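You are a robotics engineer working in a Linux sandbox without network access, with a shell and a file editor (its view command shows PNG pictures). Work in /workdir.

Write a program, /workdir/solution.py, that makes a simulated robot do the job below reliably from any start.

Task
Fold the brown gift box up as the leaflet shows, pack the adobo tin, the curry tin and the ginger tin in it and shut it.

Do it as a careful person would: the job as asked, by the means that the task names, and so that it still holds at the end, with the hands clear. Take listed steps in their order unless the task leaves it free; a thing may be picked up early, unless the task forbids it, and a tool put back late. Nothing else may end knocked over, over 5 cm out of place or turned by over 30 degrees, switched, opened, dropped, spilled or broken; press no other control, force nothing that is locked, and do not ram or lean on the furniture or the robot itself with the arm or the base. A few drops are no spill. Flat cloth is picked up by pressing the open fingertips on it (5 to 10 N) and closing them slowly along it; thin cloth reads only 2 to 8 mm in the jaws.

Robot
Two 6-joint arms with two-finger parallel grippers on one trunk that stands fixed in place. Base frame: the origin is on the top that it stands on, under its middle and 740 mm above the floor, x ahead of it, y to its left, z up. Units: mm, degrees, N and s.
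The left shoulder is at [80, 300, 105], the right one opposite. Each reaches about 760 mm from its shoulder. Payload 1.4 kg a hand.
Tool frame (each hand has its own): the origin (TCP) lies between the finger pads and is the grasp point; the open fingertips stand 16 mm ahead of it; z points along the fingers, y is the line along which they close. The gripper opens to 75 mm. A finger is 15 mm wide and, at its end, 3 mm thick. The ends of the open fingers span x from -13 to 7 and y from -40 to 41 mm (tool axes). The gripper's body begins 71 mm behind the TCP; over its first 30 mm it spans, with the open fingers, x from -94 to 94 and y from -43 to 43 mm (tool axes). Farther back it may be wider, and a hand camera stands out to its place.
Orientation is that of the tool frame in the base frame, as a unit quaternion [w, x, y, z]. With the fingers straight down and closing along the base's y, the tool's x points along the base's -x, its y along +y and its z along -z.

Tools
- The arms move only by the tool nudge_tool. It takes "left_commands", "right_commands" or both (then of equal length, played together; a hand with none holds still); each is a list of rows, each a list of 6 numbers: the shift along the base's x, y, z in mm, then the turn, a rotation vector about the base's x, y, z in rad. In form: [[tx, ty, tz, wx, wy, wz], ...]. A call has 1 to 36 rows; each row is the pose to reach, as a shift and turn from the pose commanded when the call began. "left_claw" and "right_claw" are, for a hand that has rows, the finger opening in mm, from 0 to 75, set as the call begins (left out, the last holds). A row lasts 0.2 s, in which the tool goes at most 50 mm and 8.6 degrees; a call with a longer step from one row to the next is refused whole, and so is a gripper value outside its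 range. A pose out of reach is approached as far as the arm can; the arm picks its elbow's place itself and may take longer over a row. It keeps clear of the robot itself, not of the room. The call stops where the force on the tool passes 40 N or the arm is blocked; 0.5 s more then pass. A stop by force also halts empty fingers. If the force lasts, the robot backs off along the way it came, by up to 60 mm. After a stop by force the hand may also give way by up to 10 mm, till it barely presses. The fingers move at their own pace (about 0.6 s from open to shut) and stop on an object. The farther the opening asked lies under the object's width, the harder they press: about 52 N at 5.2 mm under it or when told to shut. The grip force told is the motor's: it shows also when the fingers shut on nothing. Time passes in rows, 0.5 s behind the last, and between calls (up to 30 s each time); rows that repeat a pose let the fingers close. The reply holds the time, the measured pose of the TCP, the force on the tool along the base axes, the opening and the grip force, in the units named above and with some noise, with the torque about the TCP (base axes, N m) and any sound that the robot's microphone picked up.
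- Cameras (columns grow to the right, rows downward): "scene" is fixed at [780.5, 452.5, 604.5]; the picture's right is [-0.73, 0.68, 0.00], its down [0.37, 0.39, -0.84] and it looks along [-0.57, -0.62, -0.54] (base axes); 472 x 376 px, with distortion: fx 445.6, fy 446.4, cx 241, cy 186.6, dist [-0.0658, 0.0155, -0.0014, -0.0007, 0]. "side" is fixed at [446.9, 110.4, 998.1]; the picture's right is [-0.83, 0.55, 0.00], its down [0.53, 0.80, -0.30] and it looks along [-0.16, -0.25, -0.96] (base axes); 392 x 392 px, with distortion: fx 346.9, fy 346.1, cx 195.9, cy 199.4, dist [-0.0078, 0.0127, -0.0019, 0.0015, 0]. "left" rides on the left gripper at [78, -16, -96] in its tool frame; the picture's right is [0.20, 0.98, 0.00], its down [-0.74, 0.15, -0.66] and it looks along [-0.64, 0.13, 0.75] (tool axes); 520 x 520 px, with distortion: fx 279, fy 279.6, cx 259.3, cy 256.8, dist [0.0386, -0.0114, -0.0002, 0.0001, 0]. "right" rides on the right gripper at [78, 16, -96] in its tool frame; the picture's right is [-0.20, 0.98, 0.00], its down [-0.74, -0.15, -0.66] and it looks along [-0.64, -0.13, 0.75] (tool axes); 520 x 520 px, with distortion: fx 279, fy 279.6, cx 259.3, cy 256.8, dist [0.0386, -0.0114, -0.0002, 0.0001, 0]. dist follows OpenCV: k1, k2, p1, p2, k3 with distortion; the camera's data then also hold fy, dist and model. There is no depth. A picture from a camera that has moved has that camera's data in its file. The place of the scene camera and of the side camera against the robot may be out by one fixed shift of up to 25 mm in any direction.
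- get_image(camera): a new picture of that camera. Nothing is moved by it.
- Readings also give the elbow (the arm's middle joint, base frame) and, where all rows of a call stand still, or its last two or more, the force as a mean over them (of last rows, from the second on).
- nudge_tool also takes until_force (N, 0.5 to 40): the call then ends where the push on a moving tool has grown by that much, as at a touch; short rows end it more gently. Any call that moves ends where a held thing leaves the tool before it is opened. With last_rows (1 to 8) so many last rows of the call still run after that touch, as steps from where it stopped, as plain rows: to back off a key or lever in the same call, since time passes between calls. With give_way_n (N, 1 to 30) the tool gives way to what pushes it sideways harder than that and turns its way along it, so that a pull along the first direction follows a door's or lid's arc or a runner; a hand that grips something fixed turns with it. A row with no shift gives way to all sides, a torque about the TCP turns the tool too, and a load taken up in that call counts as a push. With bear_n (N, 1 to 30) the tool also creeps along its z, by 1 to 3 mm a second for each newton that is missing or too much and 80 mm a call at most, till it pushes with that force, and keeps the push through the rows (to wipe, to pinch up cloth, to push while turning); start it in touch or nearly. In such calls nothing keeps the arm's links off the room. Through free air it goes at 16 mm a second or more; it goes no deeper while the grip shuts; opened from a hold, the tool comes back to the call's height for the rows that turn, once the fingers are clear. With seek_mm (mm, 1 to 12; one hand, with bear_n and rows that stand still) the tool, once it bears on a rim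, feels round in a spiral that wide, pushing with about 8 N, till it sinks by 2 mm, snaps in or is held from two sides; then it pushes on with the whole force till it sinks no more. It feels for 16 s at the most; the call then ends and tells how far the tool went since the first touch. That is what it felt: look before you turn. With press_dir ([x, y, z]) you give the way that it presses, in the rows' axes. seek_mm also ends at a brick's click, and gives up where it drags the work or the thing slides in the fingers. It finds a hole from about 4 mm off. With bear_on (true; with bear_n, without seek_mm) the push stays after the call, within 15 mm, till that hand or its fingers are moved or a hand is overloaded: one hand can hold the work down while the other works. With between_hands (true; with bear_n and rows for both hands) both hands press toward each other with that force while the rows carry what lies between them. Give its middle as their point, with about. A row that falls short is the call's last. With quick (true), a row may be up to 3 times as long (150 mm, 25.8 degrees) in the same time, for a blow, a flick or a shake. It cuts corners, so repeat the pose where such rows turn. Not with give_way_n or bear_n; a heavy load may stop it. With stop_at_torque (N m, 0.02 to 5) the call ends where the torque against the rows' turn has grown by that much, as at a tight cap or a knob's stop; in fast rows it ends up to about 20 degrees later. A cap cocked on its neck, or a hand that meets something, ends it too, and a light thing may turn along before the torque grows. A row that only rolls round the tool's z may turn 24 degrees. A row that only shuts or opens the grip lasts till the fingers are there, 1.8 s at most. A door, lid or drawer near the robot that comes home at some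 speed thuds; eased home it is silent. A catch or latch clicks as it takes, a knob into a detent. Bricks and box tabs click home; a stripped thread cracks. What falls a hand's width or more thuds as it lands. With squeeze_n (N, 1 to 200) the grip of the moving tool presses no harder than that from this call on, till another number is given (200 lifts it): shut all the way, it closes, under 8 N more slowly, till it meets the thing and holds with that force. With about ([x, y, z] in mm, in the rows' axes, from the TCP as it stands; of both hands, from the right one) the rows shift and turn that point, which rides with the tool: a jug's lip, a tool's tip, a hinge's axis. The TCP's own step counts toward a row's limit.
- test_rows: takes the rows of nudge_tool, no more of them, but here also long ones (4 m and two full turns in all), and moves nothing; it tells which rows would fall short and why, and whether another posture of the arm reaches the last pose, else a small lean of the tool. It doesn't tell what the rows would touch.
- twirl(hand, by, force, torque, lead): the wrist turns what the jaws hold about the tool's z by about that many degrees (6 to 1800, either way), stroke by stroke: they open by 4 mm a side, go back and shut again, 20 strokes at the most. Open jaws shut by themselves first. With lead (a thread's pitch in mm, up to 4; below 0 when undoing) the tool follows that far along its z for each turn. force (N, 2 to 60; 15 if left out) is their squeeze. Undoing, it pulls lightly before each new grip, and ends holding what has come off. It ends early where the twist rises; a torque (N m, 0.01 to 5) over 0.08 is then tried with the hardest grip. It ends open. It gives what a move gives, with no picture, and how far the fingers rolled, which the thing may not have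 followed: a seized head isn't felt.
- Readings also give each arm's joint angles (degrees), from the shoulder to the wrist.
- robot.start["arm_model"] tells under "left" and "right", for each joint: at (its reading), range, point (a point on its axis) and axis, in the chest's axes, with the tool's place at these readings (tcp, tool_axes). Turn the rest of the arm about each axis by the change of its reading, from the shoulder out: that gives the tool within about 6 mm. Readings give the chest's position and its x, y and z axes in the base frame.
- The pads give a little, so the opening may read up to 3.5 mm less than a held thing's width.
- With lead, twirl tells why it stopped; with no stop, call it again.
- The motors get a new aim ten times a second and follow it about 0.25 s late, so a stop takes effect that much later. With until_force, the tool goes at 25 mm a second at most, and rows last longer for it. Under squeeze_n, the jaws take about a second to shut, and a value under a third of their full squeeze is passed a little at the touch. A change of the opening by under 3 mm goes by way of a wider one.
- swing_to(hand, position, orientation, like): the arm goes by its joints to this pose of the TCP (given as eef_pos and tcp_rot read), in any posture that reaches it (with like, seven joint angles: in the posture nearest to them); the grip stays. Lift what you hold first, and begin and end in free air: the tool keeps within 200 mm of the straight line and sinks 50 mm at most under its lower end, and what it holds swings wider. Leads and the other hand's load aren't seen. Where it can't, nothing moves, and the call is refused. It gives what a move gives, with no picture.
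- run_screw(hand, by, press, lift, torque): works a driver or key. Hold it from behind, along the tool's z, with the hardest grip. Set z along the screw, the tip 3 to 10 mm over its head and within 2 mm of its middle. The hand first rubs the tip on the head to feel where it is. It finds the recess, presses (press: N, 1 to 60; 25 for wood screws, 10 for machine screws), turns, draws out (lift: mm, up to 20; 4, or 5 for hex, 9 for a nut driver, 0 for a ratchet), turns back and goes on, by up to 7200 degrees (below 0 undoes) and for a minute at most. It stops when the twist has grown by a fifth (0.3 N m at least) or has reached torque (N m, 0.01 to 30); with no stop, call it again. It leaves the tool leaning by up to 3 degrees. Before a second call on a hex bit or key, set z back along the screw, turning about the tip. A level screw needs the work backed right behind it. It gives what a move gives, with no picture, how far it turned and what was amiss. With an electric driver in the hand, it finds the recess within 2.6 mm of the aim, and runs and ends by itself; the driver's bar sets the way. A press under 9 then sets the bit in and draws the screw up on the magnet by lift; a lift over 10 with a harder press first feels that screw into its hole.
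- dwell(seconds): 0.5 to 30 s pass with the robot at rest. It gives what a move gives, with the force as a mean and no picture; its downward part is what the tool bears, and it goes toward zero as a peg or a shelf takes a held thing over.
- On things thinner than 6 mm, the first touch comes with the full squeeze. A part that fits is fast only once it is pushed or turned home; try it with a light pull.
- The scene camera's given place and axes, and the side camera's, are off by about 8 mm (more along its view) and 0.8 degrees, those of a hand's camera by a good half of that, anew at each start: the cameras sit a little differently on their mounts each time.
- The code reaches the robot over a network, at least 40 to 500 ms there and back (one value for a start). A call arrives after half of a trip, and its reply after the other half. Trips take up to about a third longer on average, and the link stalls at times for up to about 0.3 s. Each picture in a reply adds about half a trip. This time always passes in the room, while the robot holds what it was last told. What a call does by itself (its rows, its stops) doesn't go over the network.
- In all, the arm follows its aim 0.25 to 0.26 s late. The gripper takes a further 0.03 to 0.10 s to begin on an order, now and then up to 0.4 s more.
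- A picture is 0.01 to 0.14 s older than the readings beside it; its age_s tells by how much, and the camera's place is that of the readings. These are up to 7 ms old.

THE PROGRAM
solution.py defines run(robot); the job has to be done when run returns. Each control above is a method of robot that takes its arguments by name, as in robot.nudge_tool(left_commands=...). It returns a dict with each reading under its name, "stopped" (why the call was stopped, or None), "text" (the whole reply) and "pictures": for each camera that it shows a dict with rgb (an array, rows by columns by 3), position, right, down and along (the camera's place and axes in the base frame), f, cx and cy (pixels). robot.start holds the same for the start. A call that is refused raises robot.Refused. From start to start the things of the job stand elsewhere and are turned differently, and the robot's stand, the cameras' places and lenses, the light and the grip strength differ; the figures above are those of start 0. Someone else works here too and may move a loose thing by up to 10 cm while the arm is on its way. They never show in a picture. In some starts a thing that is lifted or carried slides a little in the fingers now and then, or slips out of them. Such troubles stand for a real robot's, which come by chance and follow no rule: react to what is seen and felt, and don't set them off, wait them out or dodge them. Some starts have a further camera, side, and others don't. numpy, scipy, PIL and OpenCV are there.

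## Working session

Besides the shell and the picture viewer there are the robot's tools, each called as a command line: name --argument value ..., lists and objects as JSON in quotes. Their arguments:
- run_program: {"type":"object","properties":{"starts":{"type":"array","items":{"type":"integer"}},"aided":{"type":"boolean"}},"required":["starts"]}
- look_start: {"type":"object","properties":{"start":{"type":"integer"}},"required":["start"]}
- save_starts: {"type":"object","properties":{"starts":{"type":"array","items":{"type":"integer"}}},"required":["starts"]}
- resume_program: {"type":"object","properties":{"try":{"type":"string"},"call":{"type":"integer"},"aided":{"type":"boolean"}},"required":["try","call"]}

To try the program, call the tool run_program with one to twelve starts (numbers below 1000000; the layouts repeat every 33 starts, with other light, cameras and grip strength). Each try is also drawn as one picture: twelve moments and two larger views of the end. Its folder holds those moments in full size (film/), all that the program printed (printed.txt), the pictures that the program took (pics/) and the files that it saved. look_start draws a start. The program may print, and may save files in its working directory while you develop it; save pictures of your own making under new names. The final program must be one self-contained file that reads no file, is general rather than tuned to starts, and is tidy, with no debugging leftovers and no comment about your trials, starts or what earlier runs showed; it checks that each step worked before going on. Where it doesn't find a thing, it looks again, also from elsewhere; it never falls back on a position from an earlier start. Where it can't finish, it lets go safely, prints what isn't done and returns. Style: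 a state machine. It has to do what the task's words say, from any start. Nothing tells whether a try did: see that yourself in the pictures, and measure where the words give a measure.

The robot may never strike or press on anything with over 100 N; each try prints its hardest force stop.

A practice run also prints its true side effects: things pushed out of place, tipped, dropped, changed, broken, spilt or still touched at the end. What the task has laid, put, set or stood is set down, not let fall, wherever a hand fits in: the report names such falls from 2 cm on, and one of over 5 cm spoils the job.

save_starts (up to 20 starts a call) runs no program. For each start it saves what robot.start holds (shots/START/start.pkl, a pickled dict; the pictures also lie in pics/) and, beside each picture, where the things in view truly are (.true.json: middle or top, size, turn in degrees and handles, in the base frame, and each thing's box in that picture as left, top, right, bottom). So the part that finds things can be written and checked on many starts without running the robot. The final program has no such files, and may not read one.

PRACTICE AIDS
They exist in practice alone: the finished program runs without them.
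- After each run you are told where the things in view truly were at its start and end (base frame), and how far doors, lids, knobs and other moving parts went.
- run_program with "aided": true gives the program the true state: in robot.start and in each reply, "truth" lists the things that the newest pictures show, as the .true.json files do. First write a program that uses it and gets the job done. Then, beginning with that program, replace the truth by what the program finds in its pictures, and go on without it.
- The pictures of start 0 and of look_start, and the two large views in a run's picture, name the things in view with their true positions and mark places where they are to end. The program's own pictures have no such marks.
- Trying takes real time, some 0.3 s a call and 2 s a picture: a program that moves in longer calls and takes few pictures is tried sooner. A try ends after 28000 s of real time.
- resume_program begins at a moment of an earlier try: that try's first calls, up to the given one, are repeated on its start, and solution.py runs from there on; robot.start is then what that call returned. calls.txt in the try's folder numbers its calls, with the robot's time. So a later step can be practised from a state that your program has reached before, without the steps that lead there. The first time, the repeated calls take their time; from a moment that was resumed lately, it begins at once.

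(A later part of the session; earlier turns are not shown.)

```bash
cd /workdir && cp -r src bak/src_1930 && wc -l src/*.py && cat src/a_geometry.py src/e_body.py
```

```text
   151 src/a_geometry.py
   155 src/b_arm.py
   125 src/c_box.py
   465 src/d_world.py
   238 src/e_body.py
   245 src/f_aims.py
   234 src/g_worker.py
   622 src/h_job.py
  2235 total
"""Folds the gift box, packs the three tins in it and shuts it.

The program is a state machine (Job).  It keeps one estimate (World) of the arms' true geometry, the cameras' places,
the box's pose and its crease angles, and corrects it with every picture.  Units are mm, degrees, N and N m.
"""
import contextlib
import copy
import math
import re
from typing import NamedTuple

import cv2
import numpy as np
from scipy.sparse.csgraph import dijkstra
from scipy.spatial.transform import Rotation

HANDS = ("left", "right")
SIDE = {"left": -1, "right": 1}
NAME_OF = {-1: "left", 1: "right"}
OTHER = {"left": "right", "right": "left"}
AHEAD, ALONG, UP = np.eye(3)
TIP = np.array([0.0, 0.0, 16.0])
TCP = np.zeros(3)


class Trouble(Exception):
    """A step did not turn out as it should."""


class Stopped(Trouble):
    """The robot stopped a move, or could not finish it."""


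class Cramped(Trouble):
    """An arm cannot get to where it should."""


# ---------------------------------------------------------------------------------------------------------- geometry

def sind(degrees):
    return np.sin(np.radians(degrees))


def cosd(degrees):
    return np.cos(np.radians(degrees))


def norm(vectors):
    return np.linalg.norm(vectors, axis=-1)


def unit(vectors):
    vectors = np.asarray(vectors, float)
    return vectors / np.maximum(norm(vectors), 1e-9)[..., None]


def wrapped(degrees):
    return (degrees + 180) % 360 - 180


def turn(vector):
    """The rotation about a vector by its length in degrees."""
    return Rotation.from_rotvec(np.radians(vector)).as_matrix()


def turn_between(first, second):
    """The vector whose turn takes the first axes to the second."""
    return np.degrees(Rotation.from_matrix(second @ np.swapaxes(first, -1, -2)).as_rotvec())


def turn_about(index, degrees):
    """Rotations about a coordinate axis, one for each angle."""
    out = np.zeros(np.shape(degrees) + (3, 3))
    a, b = (index + 1) % 3, (index + 2) % 3
    out[..., index, index] = 1
    out[..., a, a] = out[..., b, b] = cosd(degrees)
    out[..., b, a] = sind(degrees)
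    out[..., a, b] = -out[..., b, a]
    return out


def tool_axes(fingers, camera):
    """The tool's orientation with its fingers along one direction and its camera side toward another."""
    z = unit(fingers)
    x = unit(camera - z * np.dot(camera, z))
    return np.column_stack([x, np.cross(z, x), z])


class Aim(NamedTuple):
    """A pose of the tool, with the force and the moment that it is to put on its fingertips' surroundings."""
    place: np.ndarray
    axes: np.ndarray
    force: np.ndarray = np.zeros(3)
    moment: np.ndarray = np.zeros(3)

    @staticmethod
    def of(point, fingers, camera, force=(0, 0, 0), moment=(0, 0, 0), held=TIP):
        """The aim that brings the tool's point `held` to `point`, where the force acts."""
        axes, force = tool_axes(fingers, np.asarray(camera, float)), np.asarray(force, float)
        return Aim(point - axes @ held, axes, force, np.cross(axes @ (held - TIP), force) / 1000 + moment)

    @property
    def tip(self):
        return self.place + self.axes @ TIP

    def shifted(self, offset):
        return self._replace(place=self.place + offset)

    def backed(self, mm):
        return self.shifted(-self.axes[:, 2] * mm)

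    def pushing(self, force=(0, 0, 0), moment=(0, 0, 0)):
        return self._replace(force=np.asarray(force, float), moment=np.asarray(moment, float))

    def turned(self, rotation, pivot):
        return self._replace(place=pivot + rotation @ (self.place - pivot), axes=rotation @ self.axes)

    def toward(self, other, share):
        place, force, moment = (a + (b - a) * share for a, b in
                                ((self.place, other.place), (self.force, other.force), (self.moment, other.moment)))
        return Aim(place, turn(turn_between(self.axes, other.axes) * share) @ self.axes, force, moment)


class Frame:
    """Coordinates (f, u, z) on the box's base: f toward its front wall, u toward one of its sides, z up.

    A pose is (x, y, yaw); an array of poses gives as many frames.  The frame of side -1 is the mirror image of that of
    side +1, so one set of aims serves both hands.
    """

    def __init__(self, pose, side=1):
        self.pose = np.array(pose, float)
        self.side = side
        self.origin = self.pose * [1, 1, 0]
        self.axes = turn_about(2, self.pose[..., 2] - 90) * [1, side, 1]

    def point(self, local):
        return self.origin + self.axes @ np.asarray(local, float)

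    def points(self, local):
        return self.origin[..., None, :] + local @ np.swapaxes(self.axes, -1, -2)

    def inside(self, points):
        return (points - self.origin) @ self.axes

    def place(self, aim):
        return Aim(self.point(aim.place), self.axes @ aim.axes * [1, self.side, 1], self.axes @ aim.force,
                   self.side * self.axes @ aim.moment)

    def local(self, aim):
        return Aim(self.inside(aim.place), self.axes.T @ aim.axes * [1, self.side, 1])


# ------------------------------------------------------------------------------------------------------------- moving

class Body:
    """Sends joint paths as rows, with allowance for the joints' softness and friction.

    A path has one line for each step: six joint readings, then the force and the moment that the fingertips are to exert.
    """
    STIFFNESS = np.array([80, 80, 80, 10, 10, 10.0])
    FRICTION = np.array([0.35, 0.2, 0.41, 0.62, 0.78, 0.68])
    LOAD_FRICTION = np.array([0, 1.0, 0.57, 0.31, 0, 0])
    DROOP = np.array([0, 0.12, -0.2, -0.15, -0.47, 0])

    def __init__(self, robot):
        self.robot, self.reply, self.clicks = robot, robot.start, 0
        self.arms = {hand: Arm(robot.start["arm_model"][hand], np.array(robot.start["chest position"])) for hand in HANDS}
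        self.sent, self.goal, self.lead = {}, {}, {}
        self.take_over()

    def take_over(self, commands=None):
        """Goes on from these joint commands, or from where the arms stand, as the robot does after a stop."""
        for hand in HANDS:
            joints = commands[hand] if commands else self.joints(hand)
            self.sent[hand], self.goal[hand], self.lead[hand] = joints, np.r_[joints, np.zeros(6)], np.zeros(6)

    def joints(self, hand):
        return np.array(self.reply[hand + "_joint angles"], float)[Arm.JOINTS]

    def gap(self, hand):
        return self.reply[hand + "_finger_gap"]

    def pose(self, hand):
        return self.arms[hand].true(self.joints(hand))

    def aim(self, hand):
        goal = self.goal[hand]
        return self.arms[hand].true(goal[:6]).pushing(goal[6:9], goal[9:])

    def balls(self, hand, joints=None, gap=None):
        return arm_balls(self.arms[hand], hand, self.joints(hand) if joints is None else joints, self.gap(hand) if gap is None else gap)

    def shape(self, camera, joints=None):
        """What of the robot may stand in a camera's sight."""
        return TRUNK.joined(*(self.balls(hand, joints).part(GRIPPER) if hand == camera else self.balls(hand) for hand in HANDS))

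    def picture(self, camera):
        picture = self.robot.get_image(camera=camera)["pictures"][camera]
        return View(camera, picture, self.joints(camera) if camera in HANDS else None, self.shape(camera))

    def wait(self, seconds):
        for start in range(0, seconds, 30):
            self.reply = self.robot.dwell(seconds=min(30, seconds - start))

    def strained(self, hand, joints, force, moment):
        """The joint command at which the arm, standing at these readings, exerts this force and moment."""
        arm = self.arms[hand]
        pose = arm.true(joints[..., None, :] + np.vstack([np.zeros(6), 0.01 * np.eye(6)]))
        shifts = (pose.tip[..., 1:, :] - pose.tip[..., :1, :]) / 1000
        turns = pose.axes[..., 1:, :, :] @ np.swapaxes(pose.axes[..., :1, :, :], -1, -2)
        work = (shifts * force[..., None, :] + turns[..., [2, 0, 1], [1, 2, 0]] * moment[..., None, :]).sum(-1)
        return joints + np.degrees(work / math.radians(0.01) / self.STIFFNESS) + self.DROOP * arm.loads(joints)

    def friction(self, hand, joints):
        return self.FRICTION + self.LOAD_FRICTION * abs(self.arms[hand].loads(joints))

    def play(self, paths, claws=None, hold=2, **options):
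        commands = {}
        for hand, path in paths.items():
            steps, lead, rows = np.array([self.goal[hand], *path]), self.lead[hand], []
            strained, limits = self.strained(hand, steps[:, :6], steps[:, 6:9], steps[:, 9:]), self.arms[hand].limits
            for last, command, band in zip(strained, strained[1:], self.friction(hand, steps[1:, :6])):
                lead = np.clip(lead + 3 * (command - last), np.minimum(-band, lead), np.maximum(band, lead))
                rows.append(np.clip(command + lead, limits[:, 0] + 0.5, limits[:, 1] - 0.5))
            commands[hand], self.lead[hand], self.goal[hand] = rows + rows[-1:] * hold, lead, path[-1]
        self.send(commands, claws, **options)

    def send(self, commands, claws=None, **options):
        """Plays joint commands to their end, and takes them up again after a harmless stop."""
        count = max(map(len, commands.values()))
        commands = {hand: np.array([*rows, *[rows[-1]] * (count - len(rows))]) for hand, rows in commands.items()}
        options.update({hand + "_claw": claw for hand, claw in (claws or {}).items() if claw is not None})
        gaps, stops = {hand: self.gap(hand) for hand in HANDS if hand + "_claw" not in options}, 0
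        while count:
            commands = {hand: np.vstack([self.sent[hand], rows]) for hand, rows in commands.items()}
            parts = np.max([self.parts(hand, rows, 46, 8) for hand, rows in commands.items()], axis=0)
            commands, before = {hand: subdivided(rows, parts) for hand, rows in commands.items()}, dict(self.sent)
            self.nudge({hand: rows[:36] for hand, rows in commands.items()}, options)
            options, done = {}, 36
            if self.reply["stopped"] or "short by" in self.reply["text"]:
                stops += 1
                commands = {hand: np.tile(before[hand], (parts.sum(), 1)) for hand in HANDS} | commands
                done = self.go_on(commands, gaps, stops)
            commands, count = {hand: rows[done:] for hand, rows in commands.items()}, max(0, parts.sum() - done)

    def nudge(self, commands, options):
        for hand, rows in commands.items():
            start, poses = self.arms[hand].read(self.sent[hand]), self.arms[hand].read(rows)
            options[hand + "_commands"] = np.c_[poses.place - start.place, np.radians(turn_between(start.axes, poses.axes))].tolist()
        try:
            self.reply = self.robot.nudge_tool(**options)
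        except self.robot.Refused as refusal:
            self.take_over(self.sent)
            raise Stopped(str(refusal)) from refusal
        self.sent.update({hand: rows[-1] for hand, rows in commands.items()})
        self.clicks += self.reply["text"].count("click")

    def go_on(self, commands, gaps, stops):
        """How many rows are done after a stop at which a hand only lost touch, fell a little short or was strained too far."""
        strain = re.search(r"row (\d+) \((left|right) hand\): the arm was blocked", self.reply["stopped"] or "")
        touch = re.search(r"row (\d+).*held thing left", self.reply["stopped"] or "")
        short = re.search(r"(left|right) hand out of reach.*?row (\d+).*short by ([\d.]+) mm and ([\d.]+)", self.reply["text"])
        self.sent = {hand: self.joints(hand) for hand in HANDS}
        if stops < 5 and touch and all(self.gap(hand) > 0.8 * gap - 0.3 for hand, gap in gaps.items()):
            return int(touch[1]) - 1
        if stops < 5 and short and not self.reply["stopped"] and float(short[3]) < 15 and float(short[4]) < 6:
            rows, row = commands[short[1]], int(short[2]) - 1
            rows[norm(rows - rows[row]) < 0.01] = self.joints(short[1])
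            return row
        if stops < 4 and strain and norm(self.goal[strain[2]][6:9]) > 6:
            rows, row = commands[strain[2]], int(strain[1]) - 1
            rows[row:] += 0.15 * (self.joints(strain[2]) - rows[row])
            return row
        self.take_over()
        raise Stopped(self.reply["stopped"] or "an arm fell short of its aim")

    def parts(self, hand, joints, mm, degrees):
        """Into how many rows each step between joint readings has to be cut."""
        poses = self.arms[hand].read(joints)
        shifts, turns = norm(np.diff(poses.place, axis=0)), norm(turn_between(poses.axes[:-1], poses.axes[1:]))
        return np.ceil(np.maximum(np.maximum(shifts / mm, turns / degrees), 1)).astype(int)

    def line(self, hand, aims, mm=25, degrees=5):
        """The path that takes the tool through these aims in straight lines."""
        path, last = [], self.aim(hand)
        for aim in aims:
            count = math.ceil(max(1, norm(aim.place - last.place) / mm, norm(turn_between(last.axes, aim.axes)) / degrees,
                                  norm(aim.force - last.force) / 3))
            for step in (last.toward(aim, (i + 1) / count) for i in range(count)):
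                path.append(np.r_[self.arms[hand].reach(step), step.force, step.moment])
            last = aim
        return path

    def move(self, hand, *aims, mm=25, degrees=5, claw=None, hold=2, **options):
        self.play({hand: self.line(hand, aims, mm, degrees)}, {hand: claw}, hold, **options)

    def follow(self, hand, corners, claw=None):
        """Goes through free air along straight lines in joint space."""
        path = []
        for start, end in zip([self.goal[hand][:6], *corners], corners):
            fine = np.linspace(start, end, 9)
            count = max(self.parts(hand, fine, 40 / 8, 7 / 8))
            path += [*np.linspace(start, end, count + 1)[1:], end]
        self.play({hand: np.c_[path, np.zeros((len(path), 6))]}, {hand: claw}, 1)

    def grip(self, hand, claw, **options):
        self.play({hand: [self.goal[hand]] * 4}, {hand: claw}, **options)

    def relax(self, hand):
        """Lets the command come back to where the arm stands, so that it doesn't spring when it is freed."""
        joints = self.joints(hand)
        self.goal[hand], self.lead[hand] = np.r_[joints, np.zeros(6)], np.zeros(6)
        self.send({hand: np.linspace(self.sent[hand], joints, 4)[1:]})


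def subdivided(rows, parts):
    return np.vstack([np.linspace(start, end, count + 1)[1:] for start, end, count in zip(rows, rows[1:], parts)])


class Planner:
    """Finds ways through free air for one arm, among the box, the tins and the rest of the robot."""
    LEVERS = np.array([6, 6, 5, 3.5, 3, 1.6])

    def __init__(self, body, hand, box, things, bounds, gap, load=None):
        self.body, self.hand, self.box, self.things, self.bounds, self.gap, self.load = body, hand, box, things, bounds, gap, load
        self.arm, self.other = body.arms[hand], body.balls(OTHER[hand])

    def fixed_clearance(self, whole):
        """The room in millimetres between the arm and what stays where it is, beyond what the robot keeps free by itself."""
        moving, (low, high) = whole.part(MOVING), self.bounds
        walls = np.minimum(moving.centres[..., :2] - low, high - moving.centres[..., :2]).min(-1) - moving.radii
        return np.min([walls.min(-1), moving.gap_to(self.things), trunk_clearance(whole)], axis=0)

    def clearance(self, joints):
        whole = self.body.balls(self.hand, joints, self.gap)
        moving = whole.part(MOVING)
        rooms = [self.fixed_clearance(whole), (moving.centres[..., 2] - moving.radii).min(-1), self.box.gap_to(moving),
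                 moving.gap_to(self.other) - 25]
        if self.load:
            load = Balls(self.arm.true(joints).tip[..., None, :], np.array([self.load]))
            rooms += [self.box.gap_to(load), load.gap_to(self.things)]
        return np.min(rooms, axis=0)

    def way(self, end, margin, random):
        """Corners in joint space that lead from where the arm is aimed to these joint readings."""
        ends = np.array([self.body.goal[self.hand][:6], end])
        rooms = self.clearance(ends)

        def clear(joints):
            needed = np.minimum(margin, (rooms - 2 + 0.12 * norm((joints[:, None] - ends) * self.LEVERS)).min(1))
            return self.clearance(joints) >= needed

        def passable(start, stop):
            return clear(np.linspace(start, stop, 3 + int(norm((stop - start) * self.LEVERS) / 18))).all()

        if passable(*ends):
            return [end]
        for scatter in (12, 25, 45):
            nodes = self.vias(ends, scatter, random)
            nodes = np.vstack([ends, nodes[clear(nodes)][:110]])
            lengths, tried = norm((nodes[:, None] - nodes) * self.LEVERS) + 60, set()
            while len(tried) < 220:
                distances, before = dijkstra(lengths, indices=0, return_predecessors=True)
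                if np.isinf(distances[1]):
                    break
                route = [1]
                while route[0]:
                    route.insert(0, before[route[0]])
                for pair in sorted(set(zip(route, route[1:])) - tried):
                    tried.add(pair)
                    if not passable(*nodes[list(pair)]):
                        lengths[pair] = lengths[pair[::-1]] = np.inf
                        break
                else:
                    return list(nodes[route[1:]])
        if margin > 8:
            return self.way(end, margin / 2, random)
        raise Cramped(f"there is no free way for the {self.hand} arm")

    def vias(self, ends, scatter, random):
        """Joint readings to pass through: the ends backed off and lifted, and random ones round the way between them."""
        poses = [self.arm.true(joints) for joints in ends]
        near = [self.arm.solve(pose.backed(back).shifted(UP * lift)) for pose in poses
                for back, lift in ((40, 0), (80, 0), (0, 45), (0, 90), (50, 50), (90, 70))]
        near = np.vstack([*(joints for joints, room in near if room > 3), ends])
        first, second = near[random.integers(len(near), size=(2, 500))]
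        between = first + (second - first) * random.uniform(size=(500, 1)) + random.normal(size=(500, 6)) * scatter * [0.7, 0.7, 0.7, 1, 1, 1]
        return np.vstack([near[:-2], np.clip(between, self.arm.limits[:, 0] + 6, self.arm.limits[:, 1] - 6)])
```

```bash
cd /workdir && cat src/f_aims.py src/g_worker.py
```

```text
# ----------------------------------------------------------------------------------------------------------- gestures
# All aims are given in the box's frame (f, u, z), for a hand that works from the box's +u side.

class Stroke(NamedTuple):
    """A move through aims, with the finger opening that is set as it begins and the seconds to wait at its end."""
    aims: list
    claw: float = None
    mm: float = 25
    hold: int = 2
    wait: int = 0


def shutting(aim, mm=6):
    return Stroke([aim], claw=0, mm=mm, hold=4)


def aims_of(*gestures):
    return [aim for gesture in gestures for stroke in gesture for aim in stroke.aims]


def rising(degrees):
    """The direction that rises by this angle from +f, and beyond 90 degrees sinks toward -f."""
    return np.array([cosd(degrees), 0, sind(degrees)])


def poke(f, u, z, inward, backward=0, roll=0, force=(0, 0, 0), held=TIP):
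    """Fingers from above, leaning inward and backward; their jaws close along u at roll 0 and along f at roll 90."""
    fingers = unit([-np.tan(np.radians(backward)), -np.tan(np.radians(inward)), -1])
    return Aim.of(np.array([f, u, z], float), fingers, np.cross([sind(roll), -cosd(roll), 0], fingers), force, held=held)


def ear_aim(ear, skew, wall=0, depth=38, height=30, offset=(0, 0, 0), force=(0, 0, 0), moment=(0, 0, 0)):
    """A grip on the front ear from its free end, with the ear and the front wall at these angles."""
    out = ALONG * cosd(ear) + rising(wall + 90) * sind(ear)
    point = np.array([64, 100, 2]) + rising(wall) * height + out * depth + offset
    return Aim.of(point, rising(wall) * sind(skew) - out * cosd(skew), -rising(wall), force, moment, TCP)


DRAG_SPOTS = [Aim.of(np.array([f, u, 4.0]), -UP, camera) for u in (0, -60, 60) for f in (-15, -45) for camera in (ALONG, -ALONG)]
EAR_SPOT = np.array([50, 130, 0])
TAKE_EAR = [Stroke([ear_aim(45, 30, offset=(0, 45, 40))], claw=60),
            Stroke([ear_aim(45, 30, offset=(0, 45, -10)), ear_aim(45, 30, offset=(0, 0, -10))], mm=12),
            shutting(ear_aim(45, 30), 25)]
LIFT_EAR = [Stroke([ear_aim(70, 30, offset=(0, 0, 6)), ear_aim(90, 30, offset=(0, 0, 6))], mm=15)]
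BEND_FRONT = [Stroke([ear_aim(85, -5, wall, 34, 26, force=(0, 0, -3), moment=(0, -0.5, 0)) for wall in (14, 30, 46, 62)], mm=15, hold=4)]


def take_raised_ear(angle):
    aim = ear_aim(angle, -5, 0, 34, 26)
    return [Stroke([aim.backed(50)], claw=40), Stroke([aim], mm=15), shutting(ear_aim(80, -5, 0, 34, 26))]


def wall_aim(u, skew, camera, force=(0, 0, 0)):
    """A grip on the upright front wall from above."""
    return Aim.of(np.array([64, u, 36.0]), ALONG * sind(skew) - UP * cosd(skew), camera * ALONG, force)


HOLD_FRONT = wall_aim(60, -28, -1)


def take_wall(angle, u, skew, camera):
    """Straddles the front wall at its present angle and scoops it upright while the jaws shut."""
    aim = wall_aim(u, skew, camera)
    out = AHEAD * max(0, 64 * cosd(angle) - 25)
    return [Stroke([aim.shifted(out).backed(60)], claw=75),
            Stroke([aim.shifted(out + UP * 64 * (sind(angle) - 1))], mm=12),
            shutting(aim.pushing((0, 0, -3)))]


def lid_aim(wall, lid=0, along=100, u=66, skew=30, dip=0, above=0, held=TIP):
    """A grip on the lid from its free corner, over the wing, with the back wall and the lid at these angles."""
    out, normal = rising(180 - wall - lid), rising(90 - wall - lid)
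    point = np.array([-64, u, 2]) + 65 * rising(180 - wall) + along * out + above * normal
    return Aim.of(point, -(ALONG * cosd(skew) + out * sind(skew)) * cosd(dip) - normal * sind(dip), -out, held=held)


def lower_finger(*place):
    return lid_aim(*place, held=TIP - 37.5 * ALONG)


WING_SPOT = np.array([-207, 180, 0])
TAKE_FLAT_LID = [Stroke([lower_finger(0, 0, 78, 185, 0, 35, 50)], claw=75),
                 Stroke([lower_finger(0, 0, 78, u, 0, 35, -16) for u in (180, 122)], mm=15),
                 Stroke([lower_finger(25, 10, 78, 118, 10, 15, -5), lower_finger(25, 10, 85, 110, 20, 5, -5),
                         lower_finger(30, 12, 100, 65, 30, 0, -8)], mm=15),
                 shutting(lid_aim(33, 6), 8)]


def take_raised_lid(wall, lid):
    return [Stroke([lid_aim(wall, lid).backed(110)], claw=60), Stroke([lid_aim(wall, lid)]), shutting(lid_aim(wall, lid))]


def loaded_lid(grip, wall, down, ahead):
    """A grip on the lid with a force that acts on the back wall's top, so that the lid's own crease stays straight."""
    force, top = np.array([ahead, 0, -down]), np.array([-64, grip.tip[1], 2]) + 65 * rising(180 - wall)
    return grip.pushing(force, np.cross(top - grip.tip, force) / 1000)


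def raise_lid(start):
    return [Stroke([loaded_lid(lid_aim(wall), wall, down, ahead) for wall, down, ahead in ((45, 1, 2), (70, 3, 3), (92, 9, 3))
                    if wall > min(start, 80)], mm=20)]


def crease_back(grip):
    """Swings a grip on the lid round the back wall's crease as far over as that goes, and back to upright."""
    start = math.degrees(math.atan2(-grip.axes[2, 0], grip.axes[0, 0]))

    def at(wall, down, ahead=0):
        return loaded_lid(grip.turned(turn(ALONG * (wall - start)), np.array([-64, 0, 2])), wall, down, ahead)
    return [Stroke([at(105, 10, 3), at(120, 10, 2), at(135, 10, 1), at(145, 11)], mm=15, wait=45),
            Stroke([at(120, 7), at(100, 4), at(88, 2)], mm=20)]


def behind_ear(end, angle, radius):
    """The point (f, u) just outside the front (end 1) or back (end -1) ear of an upright wall."""
    return np.array([end * (64 - radius * sind(angle) + 4 * cosd(angle)), 100 + radius * cosd(angle) + 4 * sind(angle)])


def sweep_ears(inward, backward, start=0):
    """Pushes the back ear, which may be bent back to this angle, and the front ear round with the shut fingertips."""
    back = [poke(*behind_ear(-1, angle, radius) - (6, 0), 35, 57, max(lean, backward), -lean / 1.6, (cosd(angle), -1.3 * sind(angle), 0))
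            for angle, radius, lean in ((0, 38, 0), (30, 42, 5), (60, 44, 15), (85, 44, 26), (115, 42, 38))]
    behind = min(-105, behind_ear(-1, start, 62)[0] - 16)
    front = [poke(*behind_ear(1, angle, 42), 28, inward, 0, 90, (-cosd(angle), -sind(angle), 0)) for angle in (0, 30, 60, 100)]
    return [Stroke([poke(behind - 5, 195, 70, 57, backward)], claw=0),
            Stroke([poke(behind - 7, 170, 40, 57, backward), poke(behind, 136, 35, 57, backward)]),
            Stroke(back, mm=12, hold=12),
            Stroke([poke(-10, 160, 50, 50, 10), poke(30, 165, 95, inward, 0, 90), poke(95, 142, 90, inward, 0, 90)]),
            Stroke([poke(95, 138, 28, inward, 0, 90), *front], mm=15, hold=10),
            Stroke([poke(10, 155, 28, inward, 0, 90)])]


CREASE_EARS = [Stroke([poke(-4, 155, 25, 38, 0, 90)], claw=66),
               Stroke([poke(-4, u, 25, 38, 0, 90, (0, -push, 0)) for u, push in ((125, 0), (100, 3.5), (75, 3))], mm=12),
               Stroke([poke(-6, 55, 25, 35, 0, 90, (0, -1.5, 0))], claw=75, mm=8, hold=4, wait=25),
               Stroke([poke(0, 100, 25, 38, 0, 90), poke(0, 160, 35, 38, 0, 90)], claw=66)]
NUDGE_BACK = [Stroke([poke(-110, 170, 50, 60)], claw=0),
              Stroke([poke(-110, 90, 48, 60), poke(-75, 90, 48, 60), poke(-68, 90, 48, 60, force=(3, 0, 0))], mm=12),
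              Stroke([poke(-95, 90, 48, 60), poke(-100, 170, 50, 60)], mm=12)]


def lift_side(backward):
    """Gets the shut fingertips under the side wall's free end, and raises the wall on them."""
    return [Stroke([poke(0, 265, 50, 45, backward)], claw=0),
            Stroke([poke(0, 265, 12, 48, backward), poke(0, 215, 12, 50, backward)], mm=15),
            Stroke([poke(0, 205, 45, 50, backward)], mm=10),
            Stroke([poke(0, u, z, inward, 20, force=(0, -push, lift)) for u, z, inward, push, lift in
                    ((175, 75, 48, 0.7, 0.7), (145, 85, 42, 1.2, 0.5), (115, 95, 35, 1.7, 0))], mm=12)]


def over_top(angle, inward, gap, push=2.5):
    """The inner one of the open fingers pushes the inner wall round the wall's top."""
    return poke(0, 100 - 45 * sind(angle), 67 + 45 * cosd(angle), inward, 28, force=(0, -push * cosd(angle), -push * sind(angle)),
                held=TIP + gap / 2 * ALONG)


ROLL_SIDE = [Stroke([over_top(-8, 35, 60, 1.5)], claw=60, mm=10),
             Stroke([over_top(30, 28, 60), over_top(60, 18, 60), over_top(90, 10, 60)], mm=10),
             Stroke([over_top(120, 6, 50)], claw=50, mm=10, hold=0),
             Stroke([poke(0, 90, 30, 6, 28, force=(0, 0, -1))], claw=34, mm=10)]
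RESUME_ROLL = [Stroke([poke(0, 125, 115, 35, 28, held=TIP + 30 * ALONG)], claw=60),
               Stroke([poke(0, u, 80, lean, 28, held=TIP + 30 * ALONG) for u, lean in ((110, 35), (60, 28))] + [over_top(90, 10, 60)], mm=10),
               *ROLL_SIDE[2:]]
PINCH_SIDE = [Stroke([poke(0, 100, 36, 0, 28)], claw=24, mm=10), Stroke([poke(0, 100, 36, 0, 28)], claw=0, hold=6)]
SINK_SIDE = [Stroke([poke(0, 100, 26, 0, 28, force=(0, 0, -13))], mm=4, hold=3)]
PRESS_SIDE = [Stroke([poke(15, 100, 90, 15, 25)]), Stroke([poke(5, 82, 80, 45, 20)], claw=0),
              Stroke([poke(0, 82, 55, 45, 20), poke(0, 82, 50, 45, 20, force=(0, 0, -13))], mm=6, hold=3),
              Stroke([poke(0, 82, 55, 45, 20), poke(10, 120, 120, 40, 20)])]
SIDE_GRIP = poke(17, 100, 25, 0, 25)
TAKE_SIDE = [Stroke([poke(45, 104, 95, 12, 25)], claw=45), Stroke([SIDE_GRIP]), shutting(SIDE_GRIP)]

TIN_GRIP = np.array([0, 0, 8.0])
TIN_SPOTS = np.array([(3, -59), (3, -7), (3, 45)], float)


def put_tin(f, u):
    """The way in from beside the box, down onto its base and along that to a spot."""
    lean = np.interp(u, (-59, 45), (25, 12))

    def at(z, more=0, ahead=0, short=8, push=0):
        return poke(f + ahead, u + short + max(0, z - 30) * (32 - u) / 160, z, lean + more, 0, 90, (0, 0, -push), TIN_GRIP)
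    gate = poke(45, 170 + 0.47 * (32 - u), 105, lean + 15, 0, 90, held=TIN_GRIP)
    return [gate, at(100, 12, 15 - f), at(55, 3), at(25), at(17), at(15, short=0), at(14, short=0, push=2)]


def on_lid(lid, along, u, hinge=-66):
    """A point of the lid, which leans forward from upright by this angle."""
    return np.array([hinge, u, 67]) + along * rising(90 - lid)


def wing_aim(wing, lid, slant, along=80, depth=30, push=0):
    """A grip on the lid's wing from its free corner."""
    up, out = rising(90 - lid), ALONG * cosd(wing) + rising(-lid) * sind(wing)
    point = on_lid(lid, along, 92, np.interp(lid, (-5, 15), (-69, -66))) + out * depth
    return Aim.of(point, -out * cosd(slant) - up * sind(slant), out * sind(slant) - up * cosd(slant), (0, 0, -push))


def take_wing(lid, slant, wing=0):
    def before(along, depth, ahead):
        aim = wing_aim(max(wing, 25), lid, slant)
        return aim.shifted(wing_aim(wing, lid, slant, along, depth).tip + ahead * ramp(wing, 25, 0) * AHEAD - aim.tip)
    return [Stroke([before(95, 90, 12)], claw=70 if wing < 25 else 45), Stroke([before(80, 30, 8)], mm=15),
            shutting(wing_aim(max(wing, 22), lid, slant), 25)]


def lid_tip(lid, along=108, above=0, push=0):
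    """The shut fingertips on the lid's outside."""
    f, u, z = on_lid(lid, along, 35) + (2.5 + above) * rising(180 - lid)
    return poke(f, u, z, 40, 22, 90, (0, 0, -push))


CATCH_LID = [Stroke([poke(-10, 135, 145, 5, 50), poke(-15, 110, 180, 30, 25, 45)], claw=0),
             Stroke([lid_tip(44, 135, 25), lid_tip(45, 135, push=1.5)], mm=12)]
LOWER_LID = [Stroke([lid_tip(52, 121, push=3), lid_tip(60, 110, push=3)], mm=6)]
REACH_LID = [Stroke([lid_tip(68, above=25)], claw=0), Stroke([lid_tip(72)])]
PRESS_LID = [Stroke([lid_tip(80, push=2), lid_tip(90, push=3), lid_tip(91, push=8)], mm=8),
             Stroke([lid_tip(88), lid_tip(70, above=15), lid_tip(66, above=30)])]
STEADY = [Stroke([poke(-35, 125, 120, 25, 15)], claw=0), Stroke([poke(-35, 110, 76, 25, 15)]),
          Stroke([poke(-35, 96, 73, 25, 15), *(poke(-35, 97, 68, 25, 15, force=(0, 0, -push)) for push in (2, 11))], mm=6)]


def flap_aim(flap, lid, pull=0.0, moment=0.0):
    """A grip on the tuck flap from its side."""
    out = rising(90 - lid - flap)
    return Aim.of(on_lid(lid, 125.3, 76) + 38 * out, out * sind(13) - ALONG * cosd(13), out, pull * rising(180 - lid), (0, moment, 0))


def take_flap(lid, flap=0):
    aim = flap_aim(max(flap, 19), lid)
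    around = aim.shifted(flap_aim(flap, lid).tip - aim.tip)
    return [Stroke([around.shifted((0, 55, 8))], claw=40), Stroke([around.shifted((0, 0, 5))]),
            shutting(aim.shifted(flap_aim(max(flap, 19), lid - 3).tip - aim.tip))]


def tuck_flap(start=0):
    """Lifts the lid by its flap, bends the flap down, lowers it in behind the front wall and draws the fingers out."""
    return [Stroke([flap_aim(max(start, 28), 58, 1.4, 0.12), flap_aim(max(start, 50), 48, 2, 0.13)]),
            Stroke([flap_aim(flap, 48, 2, 0.03 + 0.002 * flap) for flap in np.linspace(max(start, 50), 108, 7)], hold=6),
            Stroke([flap_aim(108, 54, 1, 0.24), flap_aim(108, 60, 1, 0.24)], mm=8),
            Stroke([flap_aim(flap, lid, 0.3, 0.24) for flap, lid in ((107, 64), (106, 67), (104, 70))], mm=8),
            Stroke([flap_aim(95, 70, 0, 0.05)], mm=6),
            Stroke([flap_aim(95, 70)], claw=11),
            Stroke([flap_aim(95, 69).backed(25), flap_aim(95, 67).backed(60)], mm=8)]


# ------------------------------------------------------------------------------------------------------------ working

class Need(NamedTuple):
    """Aims that a hand has to reach from one side of the box."""
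    hand: str
    aims: list
    side: int = 0


class Worker:
    """Looks at the table, gets the hands about on it and moves the box to where they can work on it.

    The near arm is the one on whose side the box is worked on, and the far arm is the other.
    """
    BASE_CORNERS = np.array([(f, u, 0) for f in (-64, 64) for u in (-103, 103)], float)
    BOARD_BALLS = np.array([(f, u, -18) for f in (-25, 25) for u in np.linspace(-115, 115, 8)])

    def __init__(self, robot):
        self.body = Body(robot)
        self.world = World(self.body.arms)
        self.random = np.random.default_rng(1)
        self.views = {camera: View(camera, picture, self.body.joints(camera) if camera in HANDS else None, self.body.shape(camera))
                      for camera, picture in robot.start["pictures"].items()}
        self.fixed = [camera for camera in ("side", "scene") if camera in self.views]
        self.tins, self.board, self.edge = {}, None, None
        self.near, self.far, self.holders = "right", "left", []

    def look(self, *cameras):
        """Takes pictures and corrects the estimate with them; gives how well the best one fits."""
        for camera in cameras:
            self.views[camera] = self.body.picture(camera)
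        return max(self.world.correct(self.views[camera]) or 0 for camera in cameras)

    def things(self):
        centres = np.vstack([*self.tins.values(), *(self.board.points(self.BOARD_BALLS) if self.board else ()), (0, 0, -99)])
        return Balls(centres, np.full(len(centres), 28.0))

    def planner(self, hand, gap=None, load=None):
        across = np.r_[self.things().centres[:, 1], -SIDE[self.near] * 490, -SIDE[self.far] * 320]
        bounds = np.array([(-110, across.min() - 130), (900, across.max() + 130)])
        return Planner(self.body, hand, self.world.box(), self.things(), bounds, max(self.body.gap(hand), gap or 0), load)

    def travel(self, hand, aim, claw=None, margin=25, load=None):
        self.body.follow(hand, self.planner(hand, claw, load).way(self.body.arms[hand].reach(aim), margin, self.random), claw)

    def park(self, hand):
        """Takes a hand to its own side, out of the other's way."""
        spots = [(x, y, z) for z in (130, 170) for y in ((470, 400, 330) if hand == self.near else (330, 300)) for x in (290, 240)]
        for x, y, z in spots:
            place = np.array([x, -SIDE[hand] * y, z], float)
            aim = Aim.of(place, -UP, self.body.arms[hand].foot - place)
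            if self.planner(hand).clearance(self.body.arms[hand].solve(aim)[0]) > 25:
                break
        if norm(self.body.aim(hand).place - aim.place) > 20:
            self.travel(hand, aim)

    def viewpoints(self, hand, targets, distances, margin):
        """Free and reachable joint readings at which a hand's camera faces one of these points."""
        count = 1500
        tilt, heading, roll = self.random.uniform([0, 0, 0], [65, 360, 360], (count, 3)).T
        axes = turn_about(2, heading) @ turn_about(1, 180 - tilt) @ turn_about(2, roll)
        distance = self.random.uniform(*distances, count)
        seen = np.c_[78 - 0.26 * distance, np.zeros(count), 0.97 * distance - 96]
        places = targets[self.random.integers(len(targets), size=count)] - np.einsum("nij,nj->ni", axes, seen)
        joints, room = self.body.arms[hand].solve(Aim(places, axes))
        joints = joints[room > 8]
        return joints[self.planner(hand, 75).clearance(joints) > margin] if len(joints) else joints

    def visit(self, hand, choices, worth, margin):
        """Goes to the best of these viewpoints to which there is a way; gives whether there was one."""
        for best in np.argsort(worth)[::-1][:4]:
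            try:
                corners = self.planner(hand, 75).way(choices[best], margin, self.random)
            except Trouble:
                continue
            self.body.follow(hand, corners, 75)
            return True
        return False

    def effort(self, hand, joints):
        return norm((joints - self.body.joints(hand)) * Planner.LEVERS)

    def inspect(self, hand, parts, margin=35):
        """Takes a picture from the viewpoint that tells most about these values; gives how well it fits."""
        choices = self.viewpoints(hand, self.world.box().rim(), (190, 340), margin)[:45]
        worth = [self.world.gain(self.views[hand].imagined(self.body.arms[hand], joints, self.body.shape(hand, joints)), parts)
                 - 0.002 * self.effort(hand, joints) for joints in choices]
        return self.look(hand) if self.visit(hand, choices, worth, margin) else 0

    def locate(self, *hands, spread=6, rocking=0.3, creases=None):
        """Finds the box again and measures these creases, given with their expected angles; these hands take a close look."""
        creases = creases or {}
        self.world.expect_angles(creases, 8)
        views = [self.body.picture(camera) for camera in self.fixed]
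        self.world.track(views, spread, rocking)
        for hand in hands:
            self.inspect(hand, np.r_[self.world.at["pose"], self.world.at["creases"]])
            views.append(self.views[hand])
        unseen = self.world.read_creases(views, creases)
        for hand in (hands * 2)[:2]:
            if unseen:
                self.inspect(hand, self.world.creases(*unseen))
                views.append(self.views[hand])
                unseen = self.world.read_creases(views, {name: creases[name] for name in unseen})
        if creases:
            self.world.correct(views[-1])

    def view_of(self, hand, target, margin=45):
        """A picture of a spot on the table, taken by a hand from a viewpoint near by."""
        choices = self.viewpoints(hand, np.array([target]), (220, 360), margin)
        steepness = -self.body.arms[hand].true(choices).axes[:, 2] @ [-0.64, 0, 0.75]
        self.visit(hand, choices, steepness - 0.0005 * self.effort(hand, choices), margin)
        return self.world.orient(self.body.picture(hand))

    def frame(self, hand, side=0):
        return Frame(self.world.pose, side or SIDE[hand])

    def perform(self, hand, gesture, side=0):
        frame = self.frame(hand, side)
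        for stroke in gesture:
            self.body.move(hand, *map(frame.place, stroke.aims), mm=stroke.mm, claw=stroke.claw, hold=stroke.hold)
            self.body.wait(stroke.wait)

    def approach(self, hand, gesture, side=0, load=None):
        """Goes through free air to where a gesture begins, and makes sure from there that the box is still in its place."""
        for _ in range(3):
            before = self.world.pose
            self.travel(hand, self.frame(hand, side).place(gesture[0].aims[0]), gesture[0].claw, load=load)
            if not self.holders:
                self.locate(spread=1.5, rocking=0.1)
            if not load:
                self.look(hand)
            if norm((self.world.pose - before) * [1, 1, 2]) < 15:
                return
        raise Trouble("the box does not stay in its place")

    def do(self, hand, gesture, side=0):
        self.approach(hand, gesture, side)
        self.perform(hand, gesture, side)

    def check_grip(self, hand, what, least=0.8, most=5.0):
        if not least < self.body.gap(hand) < most:
            raise Trouble(f"the {hand} hand has not got {what}")

    def take(self, hand, gesture, what, least=0.8, most=5.0, side=0):
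        self.do(hand, gesture, side)
        self.holders.append(hand)
        self.check_grip(hand, what, least, most)

    def carry(self, hand, *stations, moment=0):
        """Slides the box through these poses by the grip that a hand has on it."""
        held = Frame(self.world.pose).local(self.body.aim(hand)).shifted(2 * UP).pushing(-1.5 * UP, moment * UP)
        self.body.move(hand, *(Frame(station).place(held) for station in stations), mm=15, degrees=6)
        self.world.expect_pose(stations[-1], 10, 1.5)
        self.check_grip(hand, "the box any more", 0.8, 14)

    def seat(self, hand, push):
        """Presses the box down on the table by the grip that a hand has on it, and keeps up this push."""
        aim = self.body.aim(hand)
        self.body.move(hand, aim.shifted(-8 * UP).pushing(-16 * UP))
        self.body.move(hand, aim.shifted((self.body.pose(hand).place[2] + 2 - aim.place[2]) * UP).pushing(-push * UP), hold=1)

    def leave(self, hand):
        self.holders = [holder for holder in self.holders if holder != hand]

    def release(self, hand, claw=40, back=70, aside=(0, 0, 0)):
        self.leave(hand)
        self.body.relax(hand)
        self.body.grip(hand, claw, hold=0, squeeze_n=200)
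        for share in (1, 0.7, 0.4):
            clear = self.body.aim(hand).backed(back * share)
            try:
                return self.body.move(hand, clear, clear.shifted(np.multiply(aside, share)), hold=1)
            except Stopped:
                return None
            except Trouble:
                continue

    def let_go(self, hands):
        """Frees hands from whatever they may hold or touch; the one that has held the box longest goes last."""
        for hand in sorted(hands, key=lambda hand: (self.holders + [hand]).index(hand), reverse=True):
            if hand in self.holders or self.planner(hand).clearance(self.body.joints(hand)) < 25:
                self.release(hand, min(75, self.body.gap(hand) + 30), 95 if hand in self.holders else 60, 15 * UP)

    def mirrored(self, pose):
        """A pose that is given for work on the robot's right, taken to the side where the work is."""
        x, y, yaw = pose
        return np.array([x, y, yaw] if self.near == "right" else [x, -y, 180 - yaw], float)

    def rooms(self, poses, needs):
        """For each pose of the box, the room that is left to the arms' limits and to the things around."""
        rooms = []
        for hand, aims, side in needs:
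            frames, planner = Frame(poses, side or SIDE[hand]), self.planner(hand)
            for aim in map(frames.place, aims):
                joints, room = self.body.arms[hand].solve(aim)
                rooms += [2.5 * room, planner.fixed_clearance(self.body.balls(hand, joints, 40)) + 8]
                if norm(aim.force).max() > 7:
                    command = self.body.strained(hand, joints, aim.force, aim.moment)
                    rooms.append(trunk_clearance(self.body.balls(hand, command, 40)) + 12)
        return rooms

    def floor_room(self, poses):
        """For each pose of the box, its distance from the board, the tins and what may stand behind the robot."""
        rims = Frame(poses).points(self.frame("right").inside(self.world.box().rim()[::6]))
        return np.minimum(Balls(rims, np.zeros(rims.shape[1])).gap_to(self.things()), rims[..., 0].min(-1) + 50)

    def station_rooms(self, poses, needs, jut):
        support = jut - self.edge.overhang(Frame(poses).points(self.BASE_CORNERS)).max(-1)
        return [self.floor_room(poses), support + 25, *self.rooms(poses, needs)]

    def station(self, wish, needs, freedom=(90, 160, 22), overhang=None, sweep=(0,), jut=-8, stay=False):
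        """The pose near a wished one that suits these needs best, and the room that it leaves.

        An overhang (point, least, most) keeps a point of the box so far beyond the table's edge.  With a sweep, the box is
        to be turned by each of those angles as well.  The base's corners may jut out over the edge by so much.  The box
        may be allowed to stay where it is if that is good enough.
        """
        now = self.world.pose
        if stay and np.min(self.station_rooms(now[None], needs, jut)) > 14:
            return now, 14
        best = wish = np.array([wish[0], wish[1], now[2] + wrapped(wish[2] - now[2])])
        for count, share in ((160, 1), (70, 0.4), (50, 0.15)):
            poses = best + self.random.uniform(-1, 1, (count, 3)) * freedom * share * (np.arange(count)[:, None] > 0)
            if overhang:
                beyond = self.edge.overhang(Frame(poses).point(overhang[0]))
                poses[:, :2] -= np.outer(beyond - np.clip(beyond, *overhang[1:]), self.edge.outward[:2])
            rooms = [self.floor_room(now + (poses - now) * part) + 30 * (1 - part) for part in (0.35, 0.7)]
            rooms = np.minimum(rooms + [room for angle in sweep for room in self.station_rooms(poses + [0, 0, angle], needs, jut)], 25)
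            scores = rooms.min(0) + rooms.mean(0) - norm((poses - wish) * [1, 1, 3]) / 25
            best = poses[scores.argmax()]
        return best, rooms.min(0)[scores.argmax()]
```

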